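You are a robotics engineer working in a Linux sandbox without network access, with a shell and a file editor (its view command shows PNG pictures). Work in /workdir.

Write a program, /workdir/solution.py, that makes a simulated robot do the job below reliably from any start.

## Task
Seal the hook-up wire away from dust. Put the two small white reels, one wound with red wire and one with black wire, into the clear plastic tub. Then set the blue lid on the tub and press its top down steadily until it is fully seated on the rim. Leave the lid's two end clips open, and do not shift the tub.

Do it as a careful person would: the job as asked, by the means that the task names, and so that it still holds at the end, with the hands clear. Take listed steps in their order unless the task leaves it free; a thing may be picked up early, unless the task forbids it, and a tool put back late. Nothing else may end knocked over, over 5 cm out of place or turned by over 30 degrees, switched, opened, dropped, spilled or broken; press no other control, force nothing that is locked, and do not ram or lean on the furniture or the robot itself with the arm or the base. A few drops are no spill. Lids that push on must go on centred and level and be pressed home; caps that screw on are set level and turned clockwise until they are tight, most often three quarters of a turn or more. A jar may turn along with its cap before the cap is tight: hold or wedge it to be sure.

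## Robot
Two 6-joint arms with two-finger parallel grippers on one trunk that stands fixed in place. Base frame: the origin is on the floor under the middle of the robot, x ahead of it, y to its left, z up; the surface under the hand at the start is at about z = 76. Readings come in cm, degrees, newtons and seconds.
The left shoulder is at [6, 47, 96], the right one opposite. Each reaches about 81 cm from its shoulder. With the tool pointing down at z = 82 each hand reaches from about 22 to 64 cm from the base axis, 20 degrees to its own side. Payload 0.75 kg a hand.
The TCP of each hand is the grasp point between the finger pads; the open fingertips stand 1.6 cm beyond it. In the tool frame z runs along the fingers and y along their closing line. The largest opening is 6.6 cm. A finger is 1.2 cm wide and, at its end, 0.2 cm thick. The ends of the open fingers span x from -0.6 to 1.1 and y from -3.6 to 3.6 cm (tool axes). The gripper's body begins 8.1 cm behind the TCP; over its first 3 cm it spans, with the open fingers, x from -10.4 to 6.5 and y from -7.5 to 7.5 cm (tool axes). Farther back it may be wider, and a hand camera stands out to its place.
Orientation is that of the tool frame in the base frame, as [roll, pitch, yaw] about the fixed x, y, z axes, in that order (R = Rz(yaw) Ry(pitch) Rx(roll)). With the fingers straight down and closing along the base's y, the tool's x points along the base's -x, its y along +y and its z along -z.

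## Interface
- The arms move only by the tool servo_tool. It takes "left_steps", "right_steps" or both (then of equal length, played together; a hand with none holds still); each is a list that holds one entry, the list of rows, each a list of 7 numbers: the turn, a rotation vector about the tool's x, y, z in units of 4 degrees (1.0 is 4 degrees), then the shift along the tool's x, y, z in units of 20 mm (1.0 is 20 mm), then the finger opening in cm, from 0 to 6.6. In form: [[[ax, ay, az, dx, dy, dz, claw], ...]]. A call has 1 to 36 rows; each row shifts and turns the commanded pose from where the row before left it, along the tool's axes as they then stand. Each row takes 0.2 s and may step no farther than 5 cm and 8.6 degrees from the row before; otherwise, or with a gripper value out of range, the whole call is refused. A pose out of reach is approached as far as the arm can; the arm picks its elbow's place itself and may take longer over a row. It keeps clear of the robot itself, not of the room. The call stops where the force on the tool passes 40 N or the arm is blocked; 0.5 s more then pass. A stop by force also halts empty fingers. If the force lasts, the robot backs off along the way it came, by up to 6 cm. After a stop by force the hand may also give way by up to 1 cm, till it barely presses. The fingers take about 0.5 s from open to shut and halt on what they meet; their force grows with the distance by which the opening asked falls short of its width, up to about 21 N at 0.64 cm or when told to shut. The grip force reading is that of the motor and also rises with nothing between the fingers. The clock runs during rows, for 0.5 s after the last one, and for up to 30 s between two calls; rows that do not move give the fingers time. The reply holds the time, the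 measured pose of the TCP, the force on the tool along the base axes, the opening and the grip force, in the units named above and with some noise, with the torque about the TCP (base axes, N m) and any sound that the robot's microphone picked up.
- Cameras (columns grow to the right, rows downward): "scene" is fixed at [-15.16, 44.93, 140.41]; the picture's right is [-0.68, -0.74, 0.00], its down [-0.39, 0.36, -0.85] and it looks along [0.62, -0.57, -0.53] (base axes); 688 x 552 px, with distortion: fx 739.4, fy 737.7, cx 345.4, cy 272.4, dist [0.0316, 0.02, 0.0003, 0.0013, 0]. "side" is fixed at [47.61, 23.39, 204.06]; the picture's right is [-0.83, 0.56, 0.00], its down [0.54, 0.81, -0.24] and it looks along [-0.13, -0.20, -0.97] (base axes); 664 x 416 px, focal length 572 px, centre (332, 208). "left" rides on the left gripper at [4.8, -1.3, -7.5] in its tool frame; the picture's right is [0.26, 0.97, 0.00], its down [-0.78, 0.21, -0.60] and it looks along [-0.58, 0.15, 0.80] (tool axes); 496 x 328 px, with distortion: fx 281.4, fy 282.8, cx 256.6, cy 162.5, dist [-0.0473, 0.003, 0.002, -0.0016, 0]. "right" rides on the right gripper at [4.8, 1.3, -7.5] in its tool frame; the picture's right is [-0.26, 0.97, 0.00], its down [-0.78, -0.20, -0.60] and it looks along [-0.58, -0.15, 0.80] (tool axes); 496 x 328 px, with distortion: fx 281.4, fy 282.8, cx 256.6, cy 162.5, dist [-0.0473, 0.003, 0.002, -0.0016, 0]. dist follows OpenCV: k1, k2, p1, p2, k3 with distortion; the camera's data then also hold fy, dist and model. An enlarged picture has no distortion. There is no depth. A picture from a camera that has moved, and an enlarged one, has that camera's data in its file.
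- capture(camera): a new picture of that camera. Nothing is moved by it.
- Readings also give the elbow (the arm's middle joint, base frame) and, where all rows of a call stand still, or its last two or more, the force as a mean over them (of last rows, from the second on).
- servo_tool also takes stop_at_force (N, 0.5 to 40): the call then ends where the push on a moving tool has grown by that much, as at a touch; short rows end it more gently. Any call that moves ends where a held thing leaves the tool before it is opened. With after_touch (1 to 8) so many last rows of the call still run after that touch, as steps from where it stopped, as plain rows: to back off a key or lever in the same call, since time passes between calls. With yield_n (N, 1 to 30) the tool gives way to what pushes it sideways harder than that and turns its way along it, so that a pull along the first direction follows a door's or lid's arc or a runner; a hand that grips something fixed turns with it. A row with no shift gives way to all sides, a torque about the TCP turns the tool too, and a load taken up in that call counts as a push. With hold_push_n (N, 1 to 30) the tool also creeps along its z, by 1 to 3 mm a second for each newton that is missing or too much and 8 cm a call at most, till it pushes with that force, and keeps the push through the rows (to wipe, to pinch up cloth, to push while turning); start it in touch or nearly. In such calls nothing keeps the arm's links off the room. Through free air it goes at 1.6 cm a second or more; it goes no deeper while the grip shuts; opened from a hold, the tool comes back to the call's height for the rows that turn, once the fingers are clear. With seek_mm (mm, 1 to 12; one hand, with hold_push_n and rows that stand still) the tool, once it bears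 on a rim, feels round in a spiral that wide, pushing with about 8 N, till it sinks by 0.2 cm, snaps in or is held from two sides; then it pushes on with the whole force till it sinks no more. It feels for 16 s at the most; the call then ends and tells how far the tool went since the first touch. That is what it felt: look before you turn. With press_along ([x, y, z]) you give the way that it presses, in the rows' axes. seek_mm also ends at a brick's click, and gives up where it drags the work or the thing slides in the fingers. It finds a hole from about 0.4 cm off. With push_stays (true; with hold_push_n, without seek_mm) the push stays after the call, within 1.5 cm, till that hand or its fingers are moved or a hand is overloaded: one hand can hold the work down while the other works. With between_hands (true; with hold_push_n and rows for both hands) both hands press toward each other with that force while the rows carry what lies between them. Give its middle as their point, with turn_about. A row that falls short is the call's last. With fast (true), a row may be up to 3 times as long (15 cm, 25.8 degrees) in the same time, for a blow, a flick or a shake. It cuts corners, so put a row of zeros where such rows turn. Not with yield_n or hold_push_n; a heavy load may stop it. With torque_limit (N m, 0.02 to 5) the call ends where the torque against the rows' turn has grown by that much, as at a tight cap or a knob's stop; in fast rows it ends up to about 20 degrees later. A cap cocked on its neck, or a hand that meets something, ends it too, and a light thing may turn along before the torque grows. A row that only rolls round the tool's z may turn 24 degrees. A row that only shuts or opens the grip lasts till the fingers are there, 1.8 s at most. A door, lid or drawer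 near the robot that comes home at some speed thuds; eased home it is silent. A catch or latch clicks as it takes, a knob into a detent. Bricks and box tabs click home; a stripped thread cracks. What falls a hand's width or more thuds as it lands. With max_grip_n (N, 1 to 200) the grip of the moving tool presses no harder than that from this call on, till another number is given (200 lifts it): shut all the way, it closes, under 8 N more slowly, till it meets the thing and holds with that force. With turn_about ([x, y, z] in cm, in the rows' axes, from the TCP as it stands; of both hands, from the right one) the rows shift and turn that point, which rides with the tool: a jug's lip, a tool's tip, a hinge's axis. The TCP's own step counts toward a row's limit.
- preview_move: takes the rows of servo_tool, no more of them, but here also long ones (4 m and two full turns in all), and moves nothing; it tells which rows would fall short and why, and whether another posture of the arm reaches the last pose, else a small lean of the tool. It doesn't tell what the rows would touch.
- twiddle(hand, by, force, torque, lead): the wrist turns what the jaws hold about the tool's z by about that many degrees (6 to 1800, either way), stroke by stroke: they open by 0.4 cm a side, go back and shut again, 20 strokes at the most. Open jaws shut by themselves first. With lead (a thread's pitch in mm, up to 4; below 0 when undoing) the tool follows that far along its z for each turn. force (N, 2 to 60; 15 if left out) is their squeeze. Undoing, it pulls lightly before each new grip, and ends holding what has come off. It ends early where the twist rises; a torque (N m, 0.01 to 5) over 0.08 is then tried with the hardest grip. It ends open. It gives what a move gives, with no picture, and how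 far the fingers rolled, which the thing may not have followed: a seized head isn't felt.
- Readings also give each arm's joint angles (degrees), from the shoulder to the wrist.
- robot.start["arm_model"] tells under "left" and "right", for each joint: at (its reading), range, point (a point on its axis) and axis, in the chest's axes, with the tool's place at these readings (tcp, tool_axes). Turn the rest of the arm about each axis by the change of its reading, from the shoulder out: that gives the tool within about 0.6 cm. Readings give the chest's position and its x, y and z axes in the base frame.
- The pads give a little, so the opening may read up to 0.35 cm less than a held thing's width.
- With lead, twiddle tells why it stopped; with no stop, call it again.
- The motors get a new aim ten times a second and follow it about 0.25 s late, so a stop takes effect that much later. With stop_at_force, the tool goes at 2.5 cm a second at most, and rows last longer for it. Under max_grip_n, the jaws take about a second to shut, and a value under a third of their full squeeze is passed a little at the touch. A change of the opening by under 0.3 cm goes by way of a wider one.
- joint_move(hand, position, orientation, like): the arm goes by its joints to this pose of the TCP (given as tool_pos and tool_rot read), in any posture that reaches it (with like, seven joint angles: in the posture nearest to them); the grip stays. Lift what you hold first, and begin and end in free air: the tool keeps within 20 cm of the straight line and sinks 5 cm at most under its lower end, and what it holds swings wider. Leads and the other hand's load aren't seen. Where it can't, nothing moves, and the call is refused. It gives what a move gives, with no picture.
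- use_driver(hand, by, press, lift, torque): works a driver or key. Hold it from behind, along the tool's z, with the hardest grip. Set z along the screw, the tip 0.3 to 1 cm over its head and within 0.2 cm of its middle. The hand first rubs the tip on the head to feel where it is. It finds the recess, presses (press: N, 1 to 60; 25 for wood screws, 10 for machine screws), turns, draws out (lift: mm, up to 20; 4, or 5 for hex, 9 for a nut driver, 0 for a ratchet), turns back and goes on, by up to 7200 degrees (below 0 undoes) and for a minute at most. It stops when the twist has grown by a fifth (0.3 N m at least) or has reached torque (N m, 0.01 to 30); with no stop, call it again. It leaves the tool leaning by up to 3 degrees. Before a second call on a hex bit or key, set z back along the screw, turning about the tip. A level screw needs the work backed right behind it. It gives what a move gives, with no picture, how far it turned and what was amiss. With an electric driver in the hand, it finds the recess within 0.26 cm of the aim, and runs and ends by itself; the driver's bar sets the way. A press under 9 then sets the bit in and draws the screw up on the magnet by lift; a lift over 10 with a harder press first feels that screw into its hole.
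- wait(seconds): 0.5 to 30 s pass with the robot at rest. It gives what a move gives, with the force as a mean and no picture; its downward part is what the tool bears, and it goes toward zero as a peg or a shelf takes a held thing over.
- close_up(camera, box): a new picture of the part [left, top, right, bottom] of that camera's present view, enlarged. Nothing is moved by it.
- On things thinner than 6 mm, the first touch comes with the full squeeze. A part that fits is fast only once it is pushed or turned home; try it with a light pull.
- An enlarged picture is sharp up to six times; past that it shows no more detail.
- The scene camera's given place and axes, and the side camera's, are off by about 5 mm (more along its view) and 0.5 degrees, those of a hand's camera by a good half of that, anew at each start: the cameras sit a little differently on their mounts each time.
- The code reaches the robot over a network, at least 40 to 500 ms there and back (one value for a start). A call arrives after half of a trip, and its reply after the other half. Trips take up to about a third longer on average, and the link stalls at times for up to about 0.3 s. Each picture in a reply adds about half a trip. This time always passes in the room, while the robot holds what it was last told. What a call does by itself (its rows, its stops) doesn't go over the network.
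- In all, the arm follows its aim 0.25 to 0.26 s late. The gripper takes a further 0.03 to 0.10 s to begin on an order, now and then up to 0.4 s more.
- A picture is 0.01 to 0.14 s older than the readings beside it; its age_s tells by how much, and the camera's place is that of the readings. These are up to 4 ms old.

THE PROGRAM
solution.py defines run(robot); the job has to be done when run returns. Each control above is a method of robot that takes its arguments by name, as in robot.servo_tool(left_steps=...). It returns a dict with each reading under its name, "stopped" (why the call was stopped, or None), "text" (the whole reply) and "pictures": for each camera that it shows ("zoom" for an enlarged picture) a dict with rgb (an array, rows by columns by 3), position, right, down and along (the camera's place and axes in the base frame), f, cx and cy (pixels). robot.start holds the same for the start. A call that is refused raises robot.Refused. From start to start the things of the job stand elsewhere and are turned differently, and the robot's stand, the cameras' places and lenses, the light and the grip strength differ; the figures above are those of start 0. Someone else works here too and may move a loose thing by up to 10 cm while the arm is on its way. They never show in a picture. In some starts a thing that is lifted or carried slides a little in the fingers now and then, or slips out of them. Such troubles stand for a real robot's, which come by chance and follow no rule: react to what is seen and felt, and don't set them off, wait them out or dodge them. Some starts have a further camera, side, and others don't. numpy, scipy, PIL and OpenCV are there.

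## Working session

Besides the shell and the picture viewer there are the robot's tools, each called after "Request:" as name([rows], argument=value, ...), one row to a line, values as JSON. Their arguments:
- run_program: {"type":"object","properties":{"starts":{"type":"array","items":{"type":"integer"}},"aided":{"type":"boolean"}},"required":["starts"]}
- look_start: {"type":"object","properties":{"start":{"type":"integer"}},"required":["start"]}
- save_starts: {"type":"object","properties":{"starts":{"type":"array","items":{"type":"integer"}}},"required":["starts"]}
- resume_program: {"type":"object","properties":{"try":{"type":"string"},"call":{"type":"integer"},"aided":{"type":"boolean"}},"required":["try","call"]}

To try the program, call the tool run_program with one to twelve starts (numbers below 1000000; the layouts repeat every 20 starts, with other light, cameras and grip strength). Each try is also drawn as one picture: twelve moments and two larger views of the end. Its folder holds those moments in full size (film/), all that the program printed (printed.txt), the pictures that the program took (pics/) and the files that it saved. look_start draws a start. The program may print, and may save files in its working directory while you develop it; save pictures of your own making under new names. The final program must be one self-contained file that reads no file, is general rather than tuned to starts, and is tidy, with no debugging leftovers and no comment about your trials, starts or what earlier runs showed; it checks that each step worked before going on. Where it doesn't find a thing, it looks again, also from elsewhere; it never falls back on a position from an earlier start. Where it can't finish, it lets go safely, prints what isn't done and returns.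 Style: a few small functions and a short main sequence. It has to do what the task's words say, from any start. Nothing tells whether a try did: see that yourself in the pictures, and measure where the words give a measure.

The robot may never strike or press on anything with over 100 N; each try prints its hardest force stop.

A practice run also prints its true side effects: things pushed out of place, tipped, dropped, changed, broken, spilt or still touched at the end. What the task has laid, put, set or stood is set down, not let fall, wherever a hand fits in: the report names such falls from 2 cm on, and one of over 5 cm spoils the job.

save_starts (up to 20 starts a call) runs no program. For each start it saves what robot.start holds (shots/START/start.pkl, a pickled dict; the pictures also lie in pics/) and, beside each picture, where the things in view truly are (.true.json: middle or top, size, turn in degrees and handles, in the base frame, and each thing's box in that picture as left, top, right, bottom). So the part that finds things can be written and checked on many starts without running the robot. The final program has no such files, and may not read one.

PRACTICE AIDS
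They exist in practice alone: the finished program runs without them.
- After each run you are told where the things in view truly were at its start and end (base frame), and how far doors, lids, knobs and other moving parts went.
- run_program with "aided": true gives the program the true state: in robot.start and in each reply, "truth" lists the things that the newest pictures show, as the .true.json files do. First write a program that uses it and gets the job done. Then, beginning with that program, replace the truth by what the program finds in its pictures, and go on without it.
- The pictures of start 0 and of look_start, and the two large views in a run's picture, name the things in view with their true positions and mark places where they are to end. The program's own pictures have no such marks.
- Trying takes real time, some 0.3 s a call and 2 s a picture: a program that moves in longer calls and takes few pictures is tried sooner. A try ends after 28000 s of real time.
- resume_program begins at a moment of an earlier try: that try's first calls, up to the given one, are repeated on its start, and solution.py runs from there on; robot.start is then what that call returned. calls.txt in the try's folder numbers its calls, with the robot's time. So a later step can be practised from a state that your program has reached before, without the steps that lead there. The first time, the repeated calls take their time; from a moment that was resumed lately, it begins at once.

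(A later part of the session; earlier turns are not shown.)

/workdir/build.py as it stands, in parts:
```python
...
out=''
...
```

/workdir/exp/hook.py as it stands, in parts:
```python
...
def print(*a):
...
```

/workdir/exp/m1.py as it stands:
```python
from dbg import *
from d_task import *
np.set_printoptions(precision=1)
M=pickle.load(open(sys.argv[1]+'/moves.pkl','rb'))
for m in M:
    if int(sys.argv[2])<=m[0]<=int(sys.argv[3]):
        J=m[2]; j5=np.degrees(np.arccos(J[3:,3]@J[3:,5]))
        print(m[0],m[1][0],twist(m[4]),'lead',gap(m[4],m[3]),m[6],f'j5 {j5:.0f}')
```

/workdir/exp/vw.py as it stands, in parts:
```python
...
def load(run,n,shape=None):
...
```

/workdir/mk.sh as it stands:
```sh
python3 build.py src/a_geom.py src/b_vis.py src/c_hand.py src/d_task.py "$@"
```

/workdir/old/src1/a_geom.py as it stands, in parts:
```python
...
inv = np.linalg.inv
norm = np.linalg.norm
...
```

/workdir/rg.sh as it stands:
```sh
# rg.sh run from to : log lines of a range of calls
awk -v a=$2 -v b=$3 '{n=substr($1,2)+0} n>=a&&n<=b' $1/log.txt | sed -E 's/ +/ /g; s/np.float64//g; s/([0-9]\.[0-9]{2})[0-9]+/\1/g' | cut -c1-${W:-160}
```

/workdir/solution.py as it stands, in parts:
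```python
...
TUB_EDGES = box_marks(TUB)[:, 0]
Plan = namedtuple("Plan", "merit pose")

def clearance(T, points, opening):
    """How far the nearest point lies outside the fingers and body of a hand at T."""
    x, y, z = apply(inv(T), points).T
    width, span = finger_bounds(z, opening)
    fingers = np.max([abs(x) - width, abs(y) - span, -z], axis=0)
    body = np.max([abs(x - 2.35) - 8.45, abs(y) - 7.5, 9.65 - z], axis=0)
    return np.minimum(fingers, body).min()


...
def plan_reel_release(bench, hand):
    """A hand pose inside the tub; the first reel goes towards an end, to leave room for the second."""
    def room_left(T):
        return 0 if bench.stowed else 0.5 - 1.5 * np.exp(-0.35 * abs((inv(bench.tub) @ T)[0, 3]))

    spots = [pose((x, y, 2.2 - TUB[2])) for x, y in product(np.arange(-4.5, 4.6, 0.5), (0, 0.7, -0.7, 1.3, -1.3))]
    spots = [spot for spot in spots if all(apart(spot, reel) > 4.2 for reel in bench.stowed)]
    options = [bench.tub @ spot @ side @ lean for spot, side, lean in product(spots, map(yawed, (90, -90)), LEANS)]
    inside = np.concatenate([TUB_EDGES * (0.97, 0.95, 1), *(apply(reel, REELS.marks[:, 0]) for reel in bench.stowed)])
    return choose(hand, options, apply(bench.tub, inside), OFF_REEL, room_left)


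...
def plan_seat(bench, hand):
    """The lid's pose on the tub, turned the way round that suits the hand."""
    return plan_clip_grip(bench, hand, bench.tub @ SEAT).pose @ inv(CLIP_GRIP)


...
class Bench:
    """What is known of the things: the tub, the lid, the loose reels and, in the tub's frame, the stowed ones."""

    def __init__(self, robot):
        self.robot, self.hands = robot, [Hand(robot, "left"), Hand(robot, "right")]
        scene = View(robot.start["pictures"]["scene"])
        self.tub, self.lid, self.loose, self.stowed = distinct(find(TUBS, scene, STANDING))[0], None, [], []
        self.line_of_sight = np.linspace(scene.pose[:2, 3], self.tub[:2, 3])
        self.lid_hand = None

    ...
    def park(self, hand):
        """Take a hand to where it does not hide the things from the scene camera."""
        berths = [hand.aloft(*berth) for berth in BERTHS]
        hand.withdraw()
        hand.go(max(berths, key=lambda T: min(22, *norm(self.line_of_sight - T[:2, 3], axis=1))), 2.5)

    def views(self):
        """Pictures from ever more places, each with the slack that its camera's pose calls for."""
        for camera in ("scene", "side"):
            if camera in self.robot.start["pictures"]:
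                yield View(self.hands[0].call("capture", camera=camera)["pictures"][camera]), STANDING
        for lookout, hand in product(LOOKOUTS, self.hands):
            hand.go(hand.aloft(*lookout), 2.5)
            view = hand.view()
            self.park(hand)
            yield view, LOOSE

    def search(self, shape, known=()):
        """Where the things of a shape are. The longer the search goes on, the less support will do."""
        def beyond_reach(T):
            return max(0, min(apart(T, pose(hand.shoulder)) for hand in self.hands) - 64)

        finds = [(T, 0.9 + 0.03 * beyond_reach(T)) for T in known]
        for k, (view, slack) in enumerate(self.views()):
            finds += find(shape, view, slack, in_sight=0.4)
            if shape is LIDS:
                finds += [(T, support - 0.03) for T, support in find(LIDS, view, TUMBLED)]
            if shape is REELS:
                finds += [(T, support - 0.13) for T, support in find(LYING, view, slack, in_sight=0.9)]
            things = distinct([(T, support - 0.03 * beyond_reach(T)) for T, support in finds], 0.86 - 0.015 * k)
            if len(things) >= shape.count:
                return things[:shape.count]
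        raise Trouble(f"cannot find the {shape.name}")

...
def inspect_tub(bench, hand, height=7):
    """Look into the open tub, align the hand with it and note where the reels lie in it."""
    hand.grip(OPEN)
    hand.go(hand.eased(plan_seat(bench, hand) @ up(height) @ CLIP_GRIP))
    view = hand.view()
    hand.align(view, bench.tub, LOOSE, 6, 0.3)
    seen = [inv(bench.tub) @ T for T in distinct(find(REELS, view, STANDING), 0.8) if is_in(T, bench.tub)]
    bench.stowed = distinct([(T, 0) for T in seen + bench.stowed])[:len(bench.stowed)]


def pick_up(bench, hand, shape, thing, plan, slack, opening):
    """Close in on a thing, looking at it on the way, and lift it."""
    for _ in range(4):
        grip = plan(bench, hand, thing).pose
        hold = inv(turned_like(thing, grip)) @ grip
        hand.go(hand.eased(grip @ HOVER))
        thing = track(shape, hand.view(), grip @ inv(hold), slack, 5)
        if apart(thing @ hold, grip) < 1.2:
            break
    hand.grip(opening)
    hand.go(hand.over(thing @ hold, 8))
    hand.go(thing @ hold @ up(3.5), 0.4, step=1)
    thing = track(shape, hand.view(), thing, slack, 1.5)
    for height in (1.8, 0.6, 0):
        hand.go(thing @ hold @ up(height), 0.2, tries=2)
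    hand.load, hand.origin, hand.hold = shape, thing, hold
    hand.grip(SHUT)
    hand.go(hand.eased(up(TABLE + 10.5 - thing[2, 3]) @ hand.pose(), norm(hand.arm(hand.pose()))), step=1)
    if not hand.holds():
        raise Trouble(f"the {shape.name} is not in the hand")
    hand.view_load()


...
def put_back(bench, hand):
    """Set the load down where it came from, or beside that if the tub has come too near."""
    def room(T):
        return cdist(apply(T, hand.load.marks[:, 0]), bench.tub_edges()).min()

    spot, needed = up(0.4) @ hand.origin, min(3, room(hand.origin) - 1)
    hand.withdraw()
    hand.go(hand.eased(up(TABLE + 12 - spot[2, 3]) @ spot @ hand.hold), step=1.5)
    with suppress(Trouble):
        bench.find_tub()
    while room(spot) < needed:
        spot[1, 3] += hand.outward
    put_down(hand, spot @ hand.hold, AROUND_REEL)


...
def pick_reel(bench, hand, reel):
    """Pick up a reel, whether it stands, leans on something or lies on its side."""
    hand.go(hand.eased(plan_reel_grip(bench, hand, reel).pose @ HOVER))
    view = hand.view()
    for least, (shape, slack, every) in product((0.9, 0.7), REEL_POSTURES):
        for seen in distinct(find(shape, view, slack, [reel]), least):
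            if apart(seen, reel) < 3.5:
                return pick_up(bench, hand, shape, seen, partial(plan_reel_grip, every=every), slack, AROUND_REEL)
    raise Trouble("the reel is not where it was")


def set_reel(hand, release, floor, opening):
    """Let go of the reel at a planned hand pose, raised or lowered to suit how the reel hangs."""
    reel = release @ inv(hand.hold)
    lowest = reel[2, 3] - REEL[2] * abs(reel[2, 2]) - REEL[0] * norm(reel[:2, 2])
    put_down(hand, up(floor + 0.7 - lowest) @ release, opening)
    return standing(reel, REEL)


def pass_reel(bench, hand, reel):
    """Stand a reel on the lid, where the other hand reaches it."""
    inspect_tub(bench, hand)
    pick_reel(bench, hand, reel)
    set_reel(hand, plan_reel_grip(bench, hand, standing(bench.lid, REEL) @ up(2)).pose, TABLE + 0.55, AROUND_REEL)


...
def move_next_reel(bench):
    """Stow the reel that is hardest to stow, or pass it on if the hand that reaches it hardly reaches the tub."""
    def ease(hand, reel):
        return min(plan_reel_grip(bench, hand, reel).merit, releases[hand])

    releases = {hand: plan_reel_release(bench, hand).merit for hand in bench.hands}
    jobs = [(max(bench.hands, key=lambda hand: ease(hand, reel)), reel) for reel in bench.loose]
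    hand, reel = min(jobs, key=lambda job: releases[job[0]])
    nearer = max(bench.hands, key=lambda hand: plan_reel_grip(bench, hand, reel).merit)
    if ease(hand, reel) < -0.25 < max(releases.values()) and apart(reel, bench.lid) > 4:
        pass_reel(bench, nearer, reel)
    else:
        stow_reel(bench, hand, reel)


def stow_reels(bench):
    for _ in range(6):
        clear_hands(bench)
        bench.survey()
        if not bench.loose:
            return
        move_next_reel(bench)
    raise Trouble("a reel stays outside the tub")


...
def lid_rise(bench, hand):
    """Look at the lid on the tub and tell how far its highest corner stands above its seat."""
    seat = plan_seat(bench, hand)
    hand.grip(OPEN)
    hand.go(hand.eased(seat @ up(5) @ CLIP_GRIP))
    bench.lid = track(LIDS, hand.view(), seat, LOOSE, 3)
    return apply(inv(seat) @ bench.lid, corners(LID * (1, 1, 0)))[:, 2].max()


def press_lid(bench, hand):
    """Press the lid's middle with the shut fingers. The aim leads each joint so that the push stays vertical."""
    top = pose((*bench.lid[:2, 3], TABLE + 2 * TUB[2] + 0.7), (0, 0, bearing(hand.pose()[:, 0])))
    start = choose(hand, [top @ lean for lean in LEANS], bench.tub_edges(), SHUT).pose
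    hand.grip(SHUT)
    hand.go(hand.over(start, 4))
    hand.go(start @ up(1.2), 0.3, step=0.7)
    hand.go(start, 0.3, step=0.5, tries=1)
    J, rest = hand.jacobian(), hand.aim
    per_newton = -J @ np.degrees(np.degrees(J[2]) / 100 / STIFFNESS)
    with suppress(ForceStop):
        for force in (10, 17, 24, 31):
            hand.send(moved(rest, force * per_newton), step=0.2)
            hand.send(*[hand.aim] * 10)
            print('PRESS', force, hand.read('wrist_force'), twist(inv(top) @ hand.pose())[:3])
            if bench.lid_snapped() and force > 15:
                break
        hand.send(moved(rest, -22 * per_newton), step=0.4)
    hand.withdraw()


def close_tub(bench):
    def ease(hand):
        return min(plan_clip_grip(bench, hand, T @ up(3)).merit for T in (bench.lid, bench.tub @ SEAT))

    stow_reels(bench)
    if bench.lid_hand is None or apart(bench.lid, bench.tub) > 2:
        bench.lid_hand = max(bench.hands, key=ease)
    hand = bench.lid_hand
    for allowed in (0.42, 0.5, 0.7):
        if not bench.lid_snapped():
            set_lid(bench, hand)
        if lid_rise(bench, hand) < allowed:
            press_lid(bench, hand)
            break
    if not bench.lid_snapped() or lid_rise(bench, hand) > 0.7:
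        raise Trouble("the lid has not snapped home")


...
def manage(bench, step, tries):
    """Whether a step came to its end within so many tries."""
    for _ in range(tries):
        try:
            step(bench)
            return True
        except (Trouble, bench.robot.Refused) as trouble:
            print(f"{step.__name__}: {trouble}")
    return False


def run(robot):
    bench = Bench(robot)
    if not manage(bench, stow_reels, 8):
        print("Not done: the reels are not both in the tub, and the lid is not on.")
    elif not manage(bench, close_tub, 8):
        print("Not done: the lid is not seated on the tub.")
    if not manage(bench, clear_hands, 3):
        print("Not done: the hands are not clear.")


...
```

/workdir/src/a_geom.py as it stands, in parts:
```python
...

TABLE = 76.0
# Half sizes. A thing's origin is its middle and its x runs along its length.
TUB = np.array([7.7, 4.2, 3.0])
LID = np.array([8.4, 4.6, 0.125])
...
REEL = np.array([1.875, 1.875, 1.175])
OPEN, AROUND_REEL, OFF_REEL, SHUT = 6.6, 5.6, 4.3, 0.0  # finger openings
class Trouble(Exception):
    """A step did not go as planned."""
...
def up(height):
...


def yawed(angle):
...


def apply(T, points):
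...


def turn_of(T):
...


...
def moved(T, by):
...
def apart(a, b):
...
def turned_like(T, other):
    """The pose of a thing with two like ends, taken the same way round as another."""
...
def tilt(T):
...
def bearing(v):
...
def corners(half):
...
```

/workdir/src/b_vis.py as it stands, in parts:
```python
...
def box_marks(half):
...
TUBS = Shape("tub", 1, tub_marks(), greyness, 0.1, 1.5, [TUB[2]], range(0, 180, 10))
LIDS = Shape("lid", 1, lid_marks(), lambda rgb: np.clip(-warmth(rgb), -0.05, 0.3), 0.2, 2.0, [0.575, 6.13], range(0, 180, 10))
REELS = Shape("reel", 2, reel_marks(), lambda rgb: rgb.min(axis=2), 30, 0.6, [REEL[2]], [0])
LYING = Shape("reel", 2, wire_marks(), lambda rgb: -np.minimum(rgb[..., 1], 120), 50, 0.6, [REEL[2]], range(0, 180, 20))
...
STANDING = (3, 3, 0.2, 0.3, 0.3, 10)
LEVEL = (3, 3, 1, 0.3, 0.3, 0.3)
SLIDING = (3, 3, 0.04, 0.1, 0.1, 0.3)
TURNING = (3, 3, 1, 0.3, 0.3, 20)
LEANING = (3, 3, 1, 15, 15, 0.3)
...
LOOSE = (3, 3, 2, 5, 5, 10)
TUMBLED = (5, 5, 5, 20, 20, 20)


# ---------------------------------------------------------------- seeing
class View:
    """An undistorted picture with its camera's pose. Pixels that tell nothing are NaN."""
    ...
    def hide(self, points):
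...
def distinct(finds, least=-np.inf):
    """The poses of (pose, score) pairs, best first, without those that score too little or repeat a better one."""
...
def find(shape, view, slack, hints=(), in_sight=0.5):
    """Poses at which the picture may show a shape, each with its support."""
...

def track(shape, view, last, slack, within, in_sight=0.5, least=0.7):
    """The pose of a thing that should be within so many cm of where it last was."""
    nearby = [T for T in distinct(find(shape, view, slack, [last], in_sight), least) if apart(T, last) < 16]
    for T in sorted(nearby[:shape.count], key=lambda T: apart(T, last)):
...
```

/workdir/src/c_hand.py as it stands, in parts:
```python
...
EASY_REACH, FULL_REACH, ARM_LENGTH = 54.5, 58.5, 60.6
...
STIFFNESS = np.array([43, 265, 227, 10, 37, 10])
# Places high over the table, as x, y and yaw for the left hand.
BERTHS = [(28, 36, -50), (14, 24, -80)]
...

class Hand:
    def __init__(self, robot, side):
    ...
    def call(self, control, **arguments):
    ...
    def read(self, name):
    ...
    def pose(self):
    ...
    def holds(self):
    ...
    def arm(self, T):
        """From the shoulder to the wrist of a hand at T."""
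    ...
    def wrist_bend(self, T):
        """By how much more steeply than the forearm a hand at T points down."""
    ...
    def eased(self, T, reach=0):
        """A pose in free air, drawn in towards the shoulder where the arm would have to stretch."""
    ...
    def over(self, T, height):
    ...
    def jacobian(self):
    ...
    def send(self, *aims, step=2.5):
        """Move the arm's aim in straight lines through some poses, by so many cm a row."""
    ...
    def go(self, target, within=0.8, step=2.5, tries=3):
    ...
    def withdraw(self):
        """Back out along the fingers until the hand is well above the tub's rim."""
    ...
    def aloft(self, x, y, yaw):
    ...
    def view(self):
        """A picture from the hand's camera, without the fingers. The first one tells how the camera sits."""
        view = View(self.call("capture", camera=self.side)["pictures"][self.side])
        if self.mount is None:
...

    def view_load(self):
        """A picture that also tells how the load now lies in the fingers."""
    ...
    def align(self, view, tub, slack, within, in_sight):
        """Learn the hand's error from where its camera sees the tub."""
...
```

View /workdir/pics/a.png

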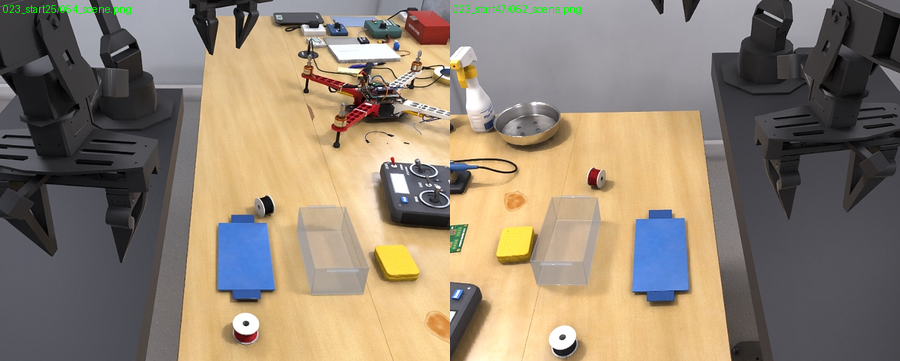

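```bash
cd /workdir && sh rg.sh runs/023_start25 62 74 | grep -E 'true|HELD' ; python3 exp/m1.py runs/023_start25 64 73 | cut -c1-60; cp src/d_task.py old/d_task_023.py; cat > src/d_task.py <<'E'
from c_hand import *
# ---------------------------------------------------------------- planning

CLIP_GRIP = pose((-9.63, 0, -0.22), (0, -15, 0))  # across an end clip, in the lid's frame
SEAT = up(TUB[2] + LID[2])  # the seated lid, in the tub's frame
HOVER = pose((-2, 0, 11))  # from a grip to a good view of it
LEANS = [pose(turn=(x, y, 0)) for x in (0, 12, -12, 24, -24) for y in (0, -10, -20, -28) if np.hypot(x, y) < 32]
TUB_EDGES = box_marks(TUB)[:, 0]
Plan = namedtuple("Plan", "merit pose")


def clearance(T, points, opening):
    """How far the nearest point lies outside the fingers and body of a hand at T."""
    x, y, z = apply(inv(T), points).T
    span = opening / 2 + 0.2 + np.minimum(0.5 * z, 2.6)
    fingers = np.max([abs(x) - 0.5 - 0.4 * z, abs(y) - span, -z], axis=0)
    body = np.max([abs(x - 2.35) - 8.45, abs(y) - 7.5, 9.65 - z], axis=0)
    return np.minimum(fingers, body).min()


def choose(hand, options, obstacles, opening, liking=lambda T: 0):
    """The best of some hand poses: easy for the arm, clear of the obstacles and upright."""
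    def merit(T):
        facing = abs((bearing(T[:, 0]) - bearing(hand.arm(T)) + 180) % 360 - 180)
        if facing > 115 or abs(bearing(T[:, 0])) > 165:
            return -np.inf
        stretch = np.interp(norm(hand.arm(T)), (46, EASY_REACH, FULL_REACH, 160), (0, 0.1, 0.5, 100))
        straight_wrist = max(0, 32 - hand.wrist_bend(T)) ** 2 / 300
        crowding = np.exp(-clearance(T, obstacles, opening))
        return 1 - crowding - stretch - straight_wrist - tilt(T) / 200 - facing / 2000 + liking(T)

    return max((Plan(merit(T), T) for T in options), key=lambda plan: plan.merit)


def plan_reel_grip(bench, hand, reel, every=10):
    turns = product(range(0, 360, every), range(-30, 11, 10))
    options = [reel @ yawed(yaw) @ pose(turn=(0, lean, 0)) for yaw, lean in turns]
    others = [apply(other, REELS.marks[:, 0]) for other in bench.loose if apart(other, reel) > 3.5]
    obstacles = np.concatenate([bench.tub_edges(), apply(bench.lid, LIDS.marks[:, 0]), *others])
    return choose(hand, options, obstacles, AROUND_REEL)


def plan_reel_release(bench, hand):
    """A hand pose inside the tub; the first reel goes towards an end, to leave room for the second."""
    def room_left(T):
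        return 0 if bench.stowed else 0.5 - 1.5 * np.exp(-0.35 * abs((inv(bench.tub) @ T)[0, 3]))

    spots = [pose((x, y, 2.2 - TUB[2])) for x, y in product(np.arange(-4.5, 4.6, 0.5), (0, 0.7, -0.7, 1.3, -1.3))]
    spots = [spot for spot in spots if all(apart(spot, reel) > 4.2 for reel in bench.stowed)]
    options = [bench.tub @ spot @ side @ lean for spot, side, lean in product(spots, map(yawed, (90, -90)), LEANS)]
    inside = np.concatenate([TUB_EDGES * (0.97, 0.95, 1), *(apply(T, REELS.marks[:, 0]) for T in bench.stowed)])
    return choose(hand, options, apply(bench.tub, inside), OFF_REEL, room_left)


def plan_clip_grip(bench, hand, lid):
    return choose(hand, [lid @ yawed(yaw) @ CLIP_GRIP for yaw in (0, 180)], bench.tub_edges(), OPEN)


def plan_seat(bench, hand):
    """The lid's pose on the tub, turned the way round that suits the hand."""
    return plan_clip_grip(bench, hand, bench.tub @ SEAT).pose @ inv(CLIP_GRIP)


# ---------------------------------------------------------------- the bench

# Places high over the table, as x, y and yaw for the left hand.
BERTHS = [(28, 36, -50), (14, 24, -80)]
LOOKOUTS = [(28, 36, -50), (38, 20, -100), (36, 40, 30)]


class Bench:
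    """What is known of the things: the tub, the lid, the loose reels and, in the tub's frame, the stowed ones."""

    def __init__(self, robot):
        scene = View(robot.start["pictures"]["scene"])
        self.robot, self.hands, self.lid_hand = robot, [Hand(robot, "left"), Hand(robot, "right")], None
        self.tub, self.lid, self.loose, self.stowed = distinct(find(TUBS, scene, STANDING))[0], None, [], []
        self.line_of_sight = np.linspace(scene.pose[:2, 3], self.tub[:2, 3])

    def tub_edges(self):
        return apply(self.tub, TUB_EDGES * (1.08, 1, 1))  # with the ledges at its ends

    def tub_is_open(self):
        return apart(self.lid, self.tub) > 8

    def lid_snapped(self):
        return any(hand.heard_snap for hand in self.hands)

    def park(self, hand):
        """Take a hand to where it does not hide the things from the scene camera."""
        berths = [hand.aloft(*berth) for berth in BERTHS]
        hand.withdraw()
        hand.go(max(berths, key=lambda T: min(22, *norm(self.line_of_sight - T[:2, 3], axis=1))), 2.5)

    def views(self):
        """Pictures from ever more places, each with the slack that its camera's pose calls for."""
        for camera in ("scene", "side"):
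            if camera in self.robot.start["pictures"]:
                yield View(self.hands[0].call("capture", camera=camera)["pictures"][camera]), STANDING
        for lookout, hand in product(LOOKOUTS, self.hands):
            hand.go(hand.aloft(*lookout), 2.5)
            view = hand.view()
            self.park(hand)
            yield view, LOOSE

    def search(self, shape, known=()):
        """Where the things of a shape are. The longer the search goes on, the less support will do."""
        def beyond_reach(T):
            return max(0, min(apart(T, pose(hand.shoulder)) for hand in self.hands) - 64)

        finds = [(T, SURE) for T in known]
        for k, (view, slack) in enumerate(self.views()):
            finds += [(T, support - 0.03 * beyond_reach(T)) for T, support in sightings(shape, view, slack)]
            things = distinct(finds, SURE - 0.015 * k)
            if len(things) >= shape.count:
                return things[:shape.count]
        raise Trouble(f"cannot find the {shape.name}")

    def find_tub(self):
        self.tub = turned_like(standing(self.search(TUBS)[0], TUB), self.tub)

    def survey(self):
        self.find_tub()
        self.lid = self.search(LIDS)[0]
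        reels = [standing(T, REEL) for T in self.search(REELS, [self.tub @ T for T in self.stowed])]
        self.loose = [T for T in reels if not is_in(T, self.tub)]
        self.stowed = [inv(self.tub) @ T for T in reels if is_in(T, self.tub)]


def standing(T, half):
    return pose((*T[:2, 3], TABLE + half[2]), (0, 0, bearing(T[:, 0])))


def is_in(reel, tub):
    return np.all(abs((inv(tub) @ reel)[:2, 3]) < TUB[:2])


# ---------------------------------------------------------------- handling

def inspect_tub(bench, hand, height=7):
    """Look into the open tub, align the hand with it and note where the reels lie in it."""
    hand.grip(OPEN)
    hand.go(hand.eased(plan_seat(bench, hand) @ up(height) @ CLIP_GRIP))
    view = hand.view()
    hand.align(view, bench.tub, LOOSE, 6, 0.3)
    seen = [inv(bench.tub) @ T for T in distinct(sightings(REELS, view, STANDING), 0.78) if is_in(T, bench.tub)]
    bench.stowed = distinct([(T, 0) for T in seen + bench.stowed])[:len(bench.stowed)]


def pick_up(bench, hand, shape, thing, plan, slack, opening):
    """Close in on a thing, looking at it on the way, and lift it."""
    for _ in range(4):
        grip = plan(bench, hand, thing).pose
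        hold = inv(turned_like(thing, grip)) @ grip
        hand.go(hand.eased(grip @ HOVER))
        thing = track(shape, hand.view(), grip @ inv(hold), slack, 5)
        if apart(thing @ hold, grip) < 1.2:
            break
    hand.grip(opening)
    hand.go(hand.over(thing @ hold, 8))
    hand.go(thing @ hold @ up(3.5), 0.4, step=1)
    thing = track(shape, hand.view(), thing, slack, 1.5)
    for height in (1.8, 0.6, 0):
        hand.go(thing @ hold @ up(height), 0.2, tries=2)
    hand.load, hand.origin, hand.hold = shape, thing, hold
    hand.grip(SHUT)
    hand.go(hand.eased(up(CARRY - thing[2, 3]) @ hand.pose(), norm(hand.arm(hand.pose()))), step=1)
    if not hand.holds():
        raise Trouble(f"the {shape.name} is not in the hand")
    hand.view_load()


def put_down(hand, target, opening):
    """Lower the hand along its fingers to a pose, let go and back out."""
    hand.go(hand.over(target, 9), step=1.5)
    for height in (6, 3, 1.2, 0):
        hand.go(hand.over(target, height), 0.3, step=0.7, tries=2)
    hand.grip(opening)
    hand.withdraw()


def put_back(bench, hand):
    """Set the load down where it came from, or beside that if the tub has come too near."""
    def room(T):
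        return cdist(apply(T, hand.load.marks[:, 0]), bench.tub_edges()).min()

    spot, needed = up(0.4) @ hand.origin, min(3, room(hand.origin) - 1)
    hand.withdraw()
    hand.go(hand.eased(up(CARRY - spot[2, 3]) @ spot @ hand.hold), step=1.5)
    with suppress(Trouble):
        bench.find_tub()
    while room(spot) < needed:
        spot[1, 3] += hand.outward
    put_down(hand, spot @ hand.hold, AROUND_REEL)


def clear_hands(bench):
    for hand in bench.hands:
        if hand.holds():
            put_back(bench, hand)
        bench.park(hand)
        hand.grip(OPEN)


# ---------------------------------------------------------------- the reels

# Standing, leaning on something and lying on its side: the shape, its slack and the angle between its grips.
REEL_POSTURES = [(REELS, LEVEL, 10), (REELS, LEANING, 10), (LYING, TURNING, 90)]


def pick_reel(bench, hand, reel):
    """See how a reel rests and pick it up to suit."""
    hand.go(hand.eased(plan_reel_grip(bench, hand, reel).pose @ HOVER))
    view = hand.view()
    for least, (shape, slack, every) in product((0.9, 0.7), REEL_POSTURES):
        for seen in distinct(find(shape, view, slack, [reel]), least):
            if apart(seen, reel) < 3.5:
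                return pick_up(bench, hand, shape, seen, partial(plan_reel_grip, every=every), slack, AROUND_REEL)
    raise Trouble("the reel is not where it was")


def set_reel(hand, release, floor, opening):
    """Let go of the reel at a planned hand pose, raised or lowered to suit how the reel hangs."""
    reel = release @ inv(hand.hold)
    lowest = reel[2, 3] - REEL[2] * abs(reel[2, 2]) - REEL[0] * norm(reel[:2, 2])
    put_down(hand, up(floor + 0.6 - lowest) @ release, opening)
    return standing(reel, REEL)


def pass_reel(bench, hand, reel):
    """Stand a reel on the lid, where the other hand reaches it."""
    inspect_tub(bench, hand)
    pick_reel(bench, hand, reel)
    release = plan_reel_grip(bench, hand, standing(bench.lid, REEL) @ up(2)).pose
    set_reel(hand, release, TABLE + 0.65, AROUND_REEL)


def stow_reel(bench, hand, reel):
    inspect_tub(bench, hand)
    release = plan_reel_release(bench, hand).pose
    pick_reel(bench, hand, reel)
    hand.go(hand.eased(pose(bench.tub[:3, 3], turn_of(release)) @ pose((-5, 0, 10.5))), step=1.5)
    view = hand.view_load()
    view.hide(apply(hand.pose() @ inv(hand.hold), corners(REEL)))
    hand.align(view, bench.tub, LEVEL, 3, 0.25)
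    bench.stowed.append(inv(bench.tub) @ set_reel(hand, release, TABLE + 0.2, OFF_REEL))
    inspect_tub(bench, hand)


def move_next_reel(bench):
    """Stow the reel that is hardest to stow, or pass it on if the hand that reaches it hardly reaches the tub."""
    def ease(hand, reel):
        return min(plan_reel_grip(bench, hand, reel).merit, releases[hand])

    releases = {hand: plan_reel_release(bench, hand).merit for hand in bench.hands}
    jobs = [(max(bench.hands, key=lambda hand: ease(hand, reel)), reel) for reel in bench.loose]
    hand, reel = min(jobs, key=lambda job: releases[job[0]])
    nearer = max(bench.hands, key=lambda hand: plan_reel_grip(bench, hand, reel).merit)
    if ease(hand, reel) < -0.25 < max(releases.values()) and apart(reel, bench.lid) > 4:
        pass_reel(bench, nearer, reel)
    else:
        stow_reel(bench, hand, reel)


def stow_reels(bench):
    for _ in range(6):
        clear_hands(bench)
        bench.survey()
        if not bench.loose:
            return
        move_next_reel(bench)
    raise Trouble("a reel stays outside the tub")


# ---------------------------------------------------------------- the lid

# The lid's way into the tub: how far ahead of its seat it is, how far its far end is swung to the left,
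# how high its near end is and by how much it is rolled to the left.
WAY_OVER = [(-0.55, -0.5, 4.2, 4), (-0.55, -0.5, 2.8, 4)]
WAY_IN = [(-0.55, -0.5, 2.4, 4), (-0.5, -0.5, 1.4, 4), (-0.3, 0.1, 1.3, 4), (-0.05, 0.3, 1, 0), (0.25, 0.05, 0.25, 0)]


def set_lid(bench, hand):
    """Carry the lid by a clip, dip a far corner of its ribs into the tub, slide it up to the walls and lower it."""
    def slanted(ahead, swing, height, roll):
        corner = pose((-LID[0], TUB[1], 0))
        slant = corner @ pose(turn=(0, 6, 0)) @ pose(turn=(-roll, 0, 0)) @ inv(corner)
        return seat @ pose((ahead, 0.56 * swing, height), (0, 0, 3.35 * swing)) @ slant @ hand.hold

    if bench.tub_is_open():
        inspect_tub(bench, hand, 3)
    pick_up(bench, hand, LIDS, bench.lid, plan_clip_grip, LOOSE, OPEN)
    seat = plan_seat(bench, hand)
    hand.go(hand.eased(slanted(-0.55, 0, 7, 4), FULL_REACH), step=1.2)
    for waypoint in WAY_OVER:
        hand.go(slanted(*waypoint), 0.3, step=0.7)
        hand.align(hand.view_load(), bench.tub, SLIDING, 1.5, 0.15)
    for waypoint in WAY_IN:
        hand.go(slanted(*waypoint), 0.2, step=0.2, tries=2)
    hand.grip(OPEN)
    hand.withdraw()


def lid_rise(bench, hand):
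    """Look at the lid on the tub and tell how far its highest corner stands above its seat."""
    seat = plan_seat(bench, hand)
    hand.grip(OPEN)
    hand.go(hand.eased(seat @ up(5) @ CLIP_GRIP))
    bench.lid = track(LIDS, hand.view(), seat, LOOSE, 3)
    return apply(inv(seat) @ bench.lid, corners(LID * (1, 1, 0)))[:, 2].max()


def press_lid(bench, hand):
    """Press the lid's middle with the shut fingers. The aim leads each joint so that the push stays vertical."""
    top = pose((*bench.lid[:2, 3], TABLE + 2 * TUB[2] + 0.7), (0, 0, bearing(hand.pose()[:, 0])))
    start = choose(hand, [top @ lean for lean in LEANS], bench.tub_edges(), SHUT).pose
    hand.grip(SHUT)
    hand.go(hand.over(start, 4))
    hand.go(start @ up(1.2), 0.3, step=0.7)
    hand.go(start, 0.3, step=0.5, tries=1)
    J, rest = hand.jacobian(), hand.aim
    per_newton = -J @ np.degrees(np.degrees(J[2]) / 100 / STIFFNESS)
    with suppress(ForceStop):
        for force in (10, 17, 24, 31):
            hand.send(moved(rest, force * per_newton), step=0.2)
            hand.send(*[hand.aim] * 10)  # hold the push for 2 s
            if bench.lid_snapped() and force > 15:
                break
        hand.send(moved(rest, -22 * per_newton), step=0.4)
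    hand.withdraw()


def close_tub(bench):
    """Set the lid on the tub, anew if it rides on the rim, and press it until it snaps home."""
    def ease(hand):
        return min(plan_clip_grip(bench, hand, T @ up(3)).merit for T in (bench.lid, bench.tub @ SEAT))

    stow_reels(bench)
    if bench.lid_hand is None or bench.tub_is_open():
        bench.lid_hand = max(bench.hands, key=ease)
    hand = bench.lid_hand
    for allowed in (0.42, 0.5, 0.7):
        if not bench.lid_snapped():
            set_lid(bench, hand)
        if lid_rise(bench, hand) < allowed:
            press_lid(bench, hand)
            break
    if not bench.lid_snapped() or lid_rise(bench, hand) > 0.7:
        raise Trouble("the lid has not snapped home")


# ---------------------------------------------------------------- the job

def manage(bench, step, tries):
    """Whether a step came to its end within so many tries."""
    for _ in range(tries):
        try:
            step(bench)
            return True
        except (Trouble, bench.robot.Refused) as trouble:
            print(f"{step.__name__}: {trouble}")
    return False


def run(robot):
    bench = Bench(robot)
    if not manage(bench, stow_reels, 10):
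        print("Not done: the reels are not both in the tub, and the lid is not on.")
    elif not manage(bench, close_tub, 8):
        print("Not done: the lid is not seated on the tub.")
    if not manage(bench, clear_hands, 3):
        print("Not done: the hands are not clear.")
E
python3 - <<'E'
s=open('src/c_hand.py').read()
a=s.index('# Places high'); b=s.index('class Hand')
s=s[:a]+'\n\n'+s[b:]
open('src/c_hand.py','w').write(s)
s=open('src/a_geom.py').read()
s=s.replace("TABLE = 76.0\n","TABLE = 76.0\nCARRY = TABLE + 11  # the height at which things are carried\n"); open('src/a_geom.py','w').write(s)
s=open('src/b_vis.py').read()
s=s.replace('''def track(shape, view, last, slack, within, in_sight=0.5, least=0.7):''','''def sightings(shape, view, slack):
    """Finds of a thing that rests as usual, and with less credit those of one that has tumbled."""
    finds = find(shape, view, slack, in_sight=0.4)
    if shape is LIDS:
        finds += [(T, support - 0.03) for T, support in find(LIDS, view, TUMBLED)]
    if shape is REELS:
        finds += [(T, support - 0.12) for T, support in find(LYING, view, slack, in_sight=0.9)]
    return finds


def track(shape, view, last, slack, within, in_sight=0.5):''').replace("in_sight), least) if apart","in_sight), 0.7) if apart")
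s=s.replace("TUMBLED = (5, 5, 5, 20, 20, 20)\n","TUMBLED = (5, 5, 5, 20, 20, 20)\nSURE = 0.86  # the support at which one picture settles a search\n")
open('src/b_vis.py','w').write(s)
E
sed -i "s/if k=='wait': print('PRESS'.*/if k=='servo_tool' and _S.get('step')=='press_lid' and len(next(iter(a.values()))[0])==10: print('PRESS',r[_S['hand'].side+'_wrist_force'])/" exp/hook.py; sh mk.sh exp/hook.py; python3 -m pyflakes solution.py 2>&1 | head -5
```

```text
[63 115] true red wire reel [ 31.3 -11.3 85.7 126. 1. ]
[65 117] HELD reel 0.89 [-0.09 0. -0.06 0.23 0.21 -0.29]
[66 121] true red wire reel [ 39.4 7.1 88.1 -163. 30. ]
[68 123] HELD reel 0.83 [-0.27 -0. -0.62 0.12 -1.47 0.02]
[69 126] true red wire reel [ 45.8 2.5 86.8 -163. 30. ]
[70 128] true red wire reel [ 46.5 1.2 84.1 -163. 30. ]
[71 130] true red wire reel [ 47.1 0. 81.6 -163. 30. ]
[72 131] true red wire reel [ 47.6 -0.6 79.8 -163. 30. ]
[74 134] true red wire reel [ 46.9 -1.8 77.4 -159. 0. ]
64 l [ 31.4 -11.   86.  -20.5 -22.3 -77.1] lead [ 0.3 -0.4  
66 l [ 39.5   7.6  88.5 -23.   -8.6   2.4] lead [ 0.2 -0.   
67 l [ 39.7   7.9  87.9 -22.3  -8.9   2.8] lead [-0.   0.1 -
69 l [ 45.9   3.   87.1 -22.   -8.3   2.1] lead [ 0.3  0.1 -
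70 l [ 46.6   1.8  84.5 -22.6  -8.2   1.9] lead [ 0.2 -0.3 -
71 l [ 47.1   0.5  81.9 -22.5  -8.5   1.8] lead [ 0.2 -0.2 -
72 l [ 47.6  -0.1  80.1 -22.4  -8.5   2.3] lead [ 0.2 -0.1 -
73 l [ 47.8  -0.6  79.1 -22.4  -8.9   2.2] lead [ 0.2 -0.1 -
python3.13: No module named pyflakes
```

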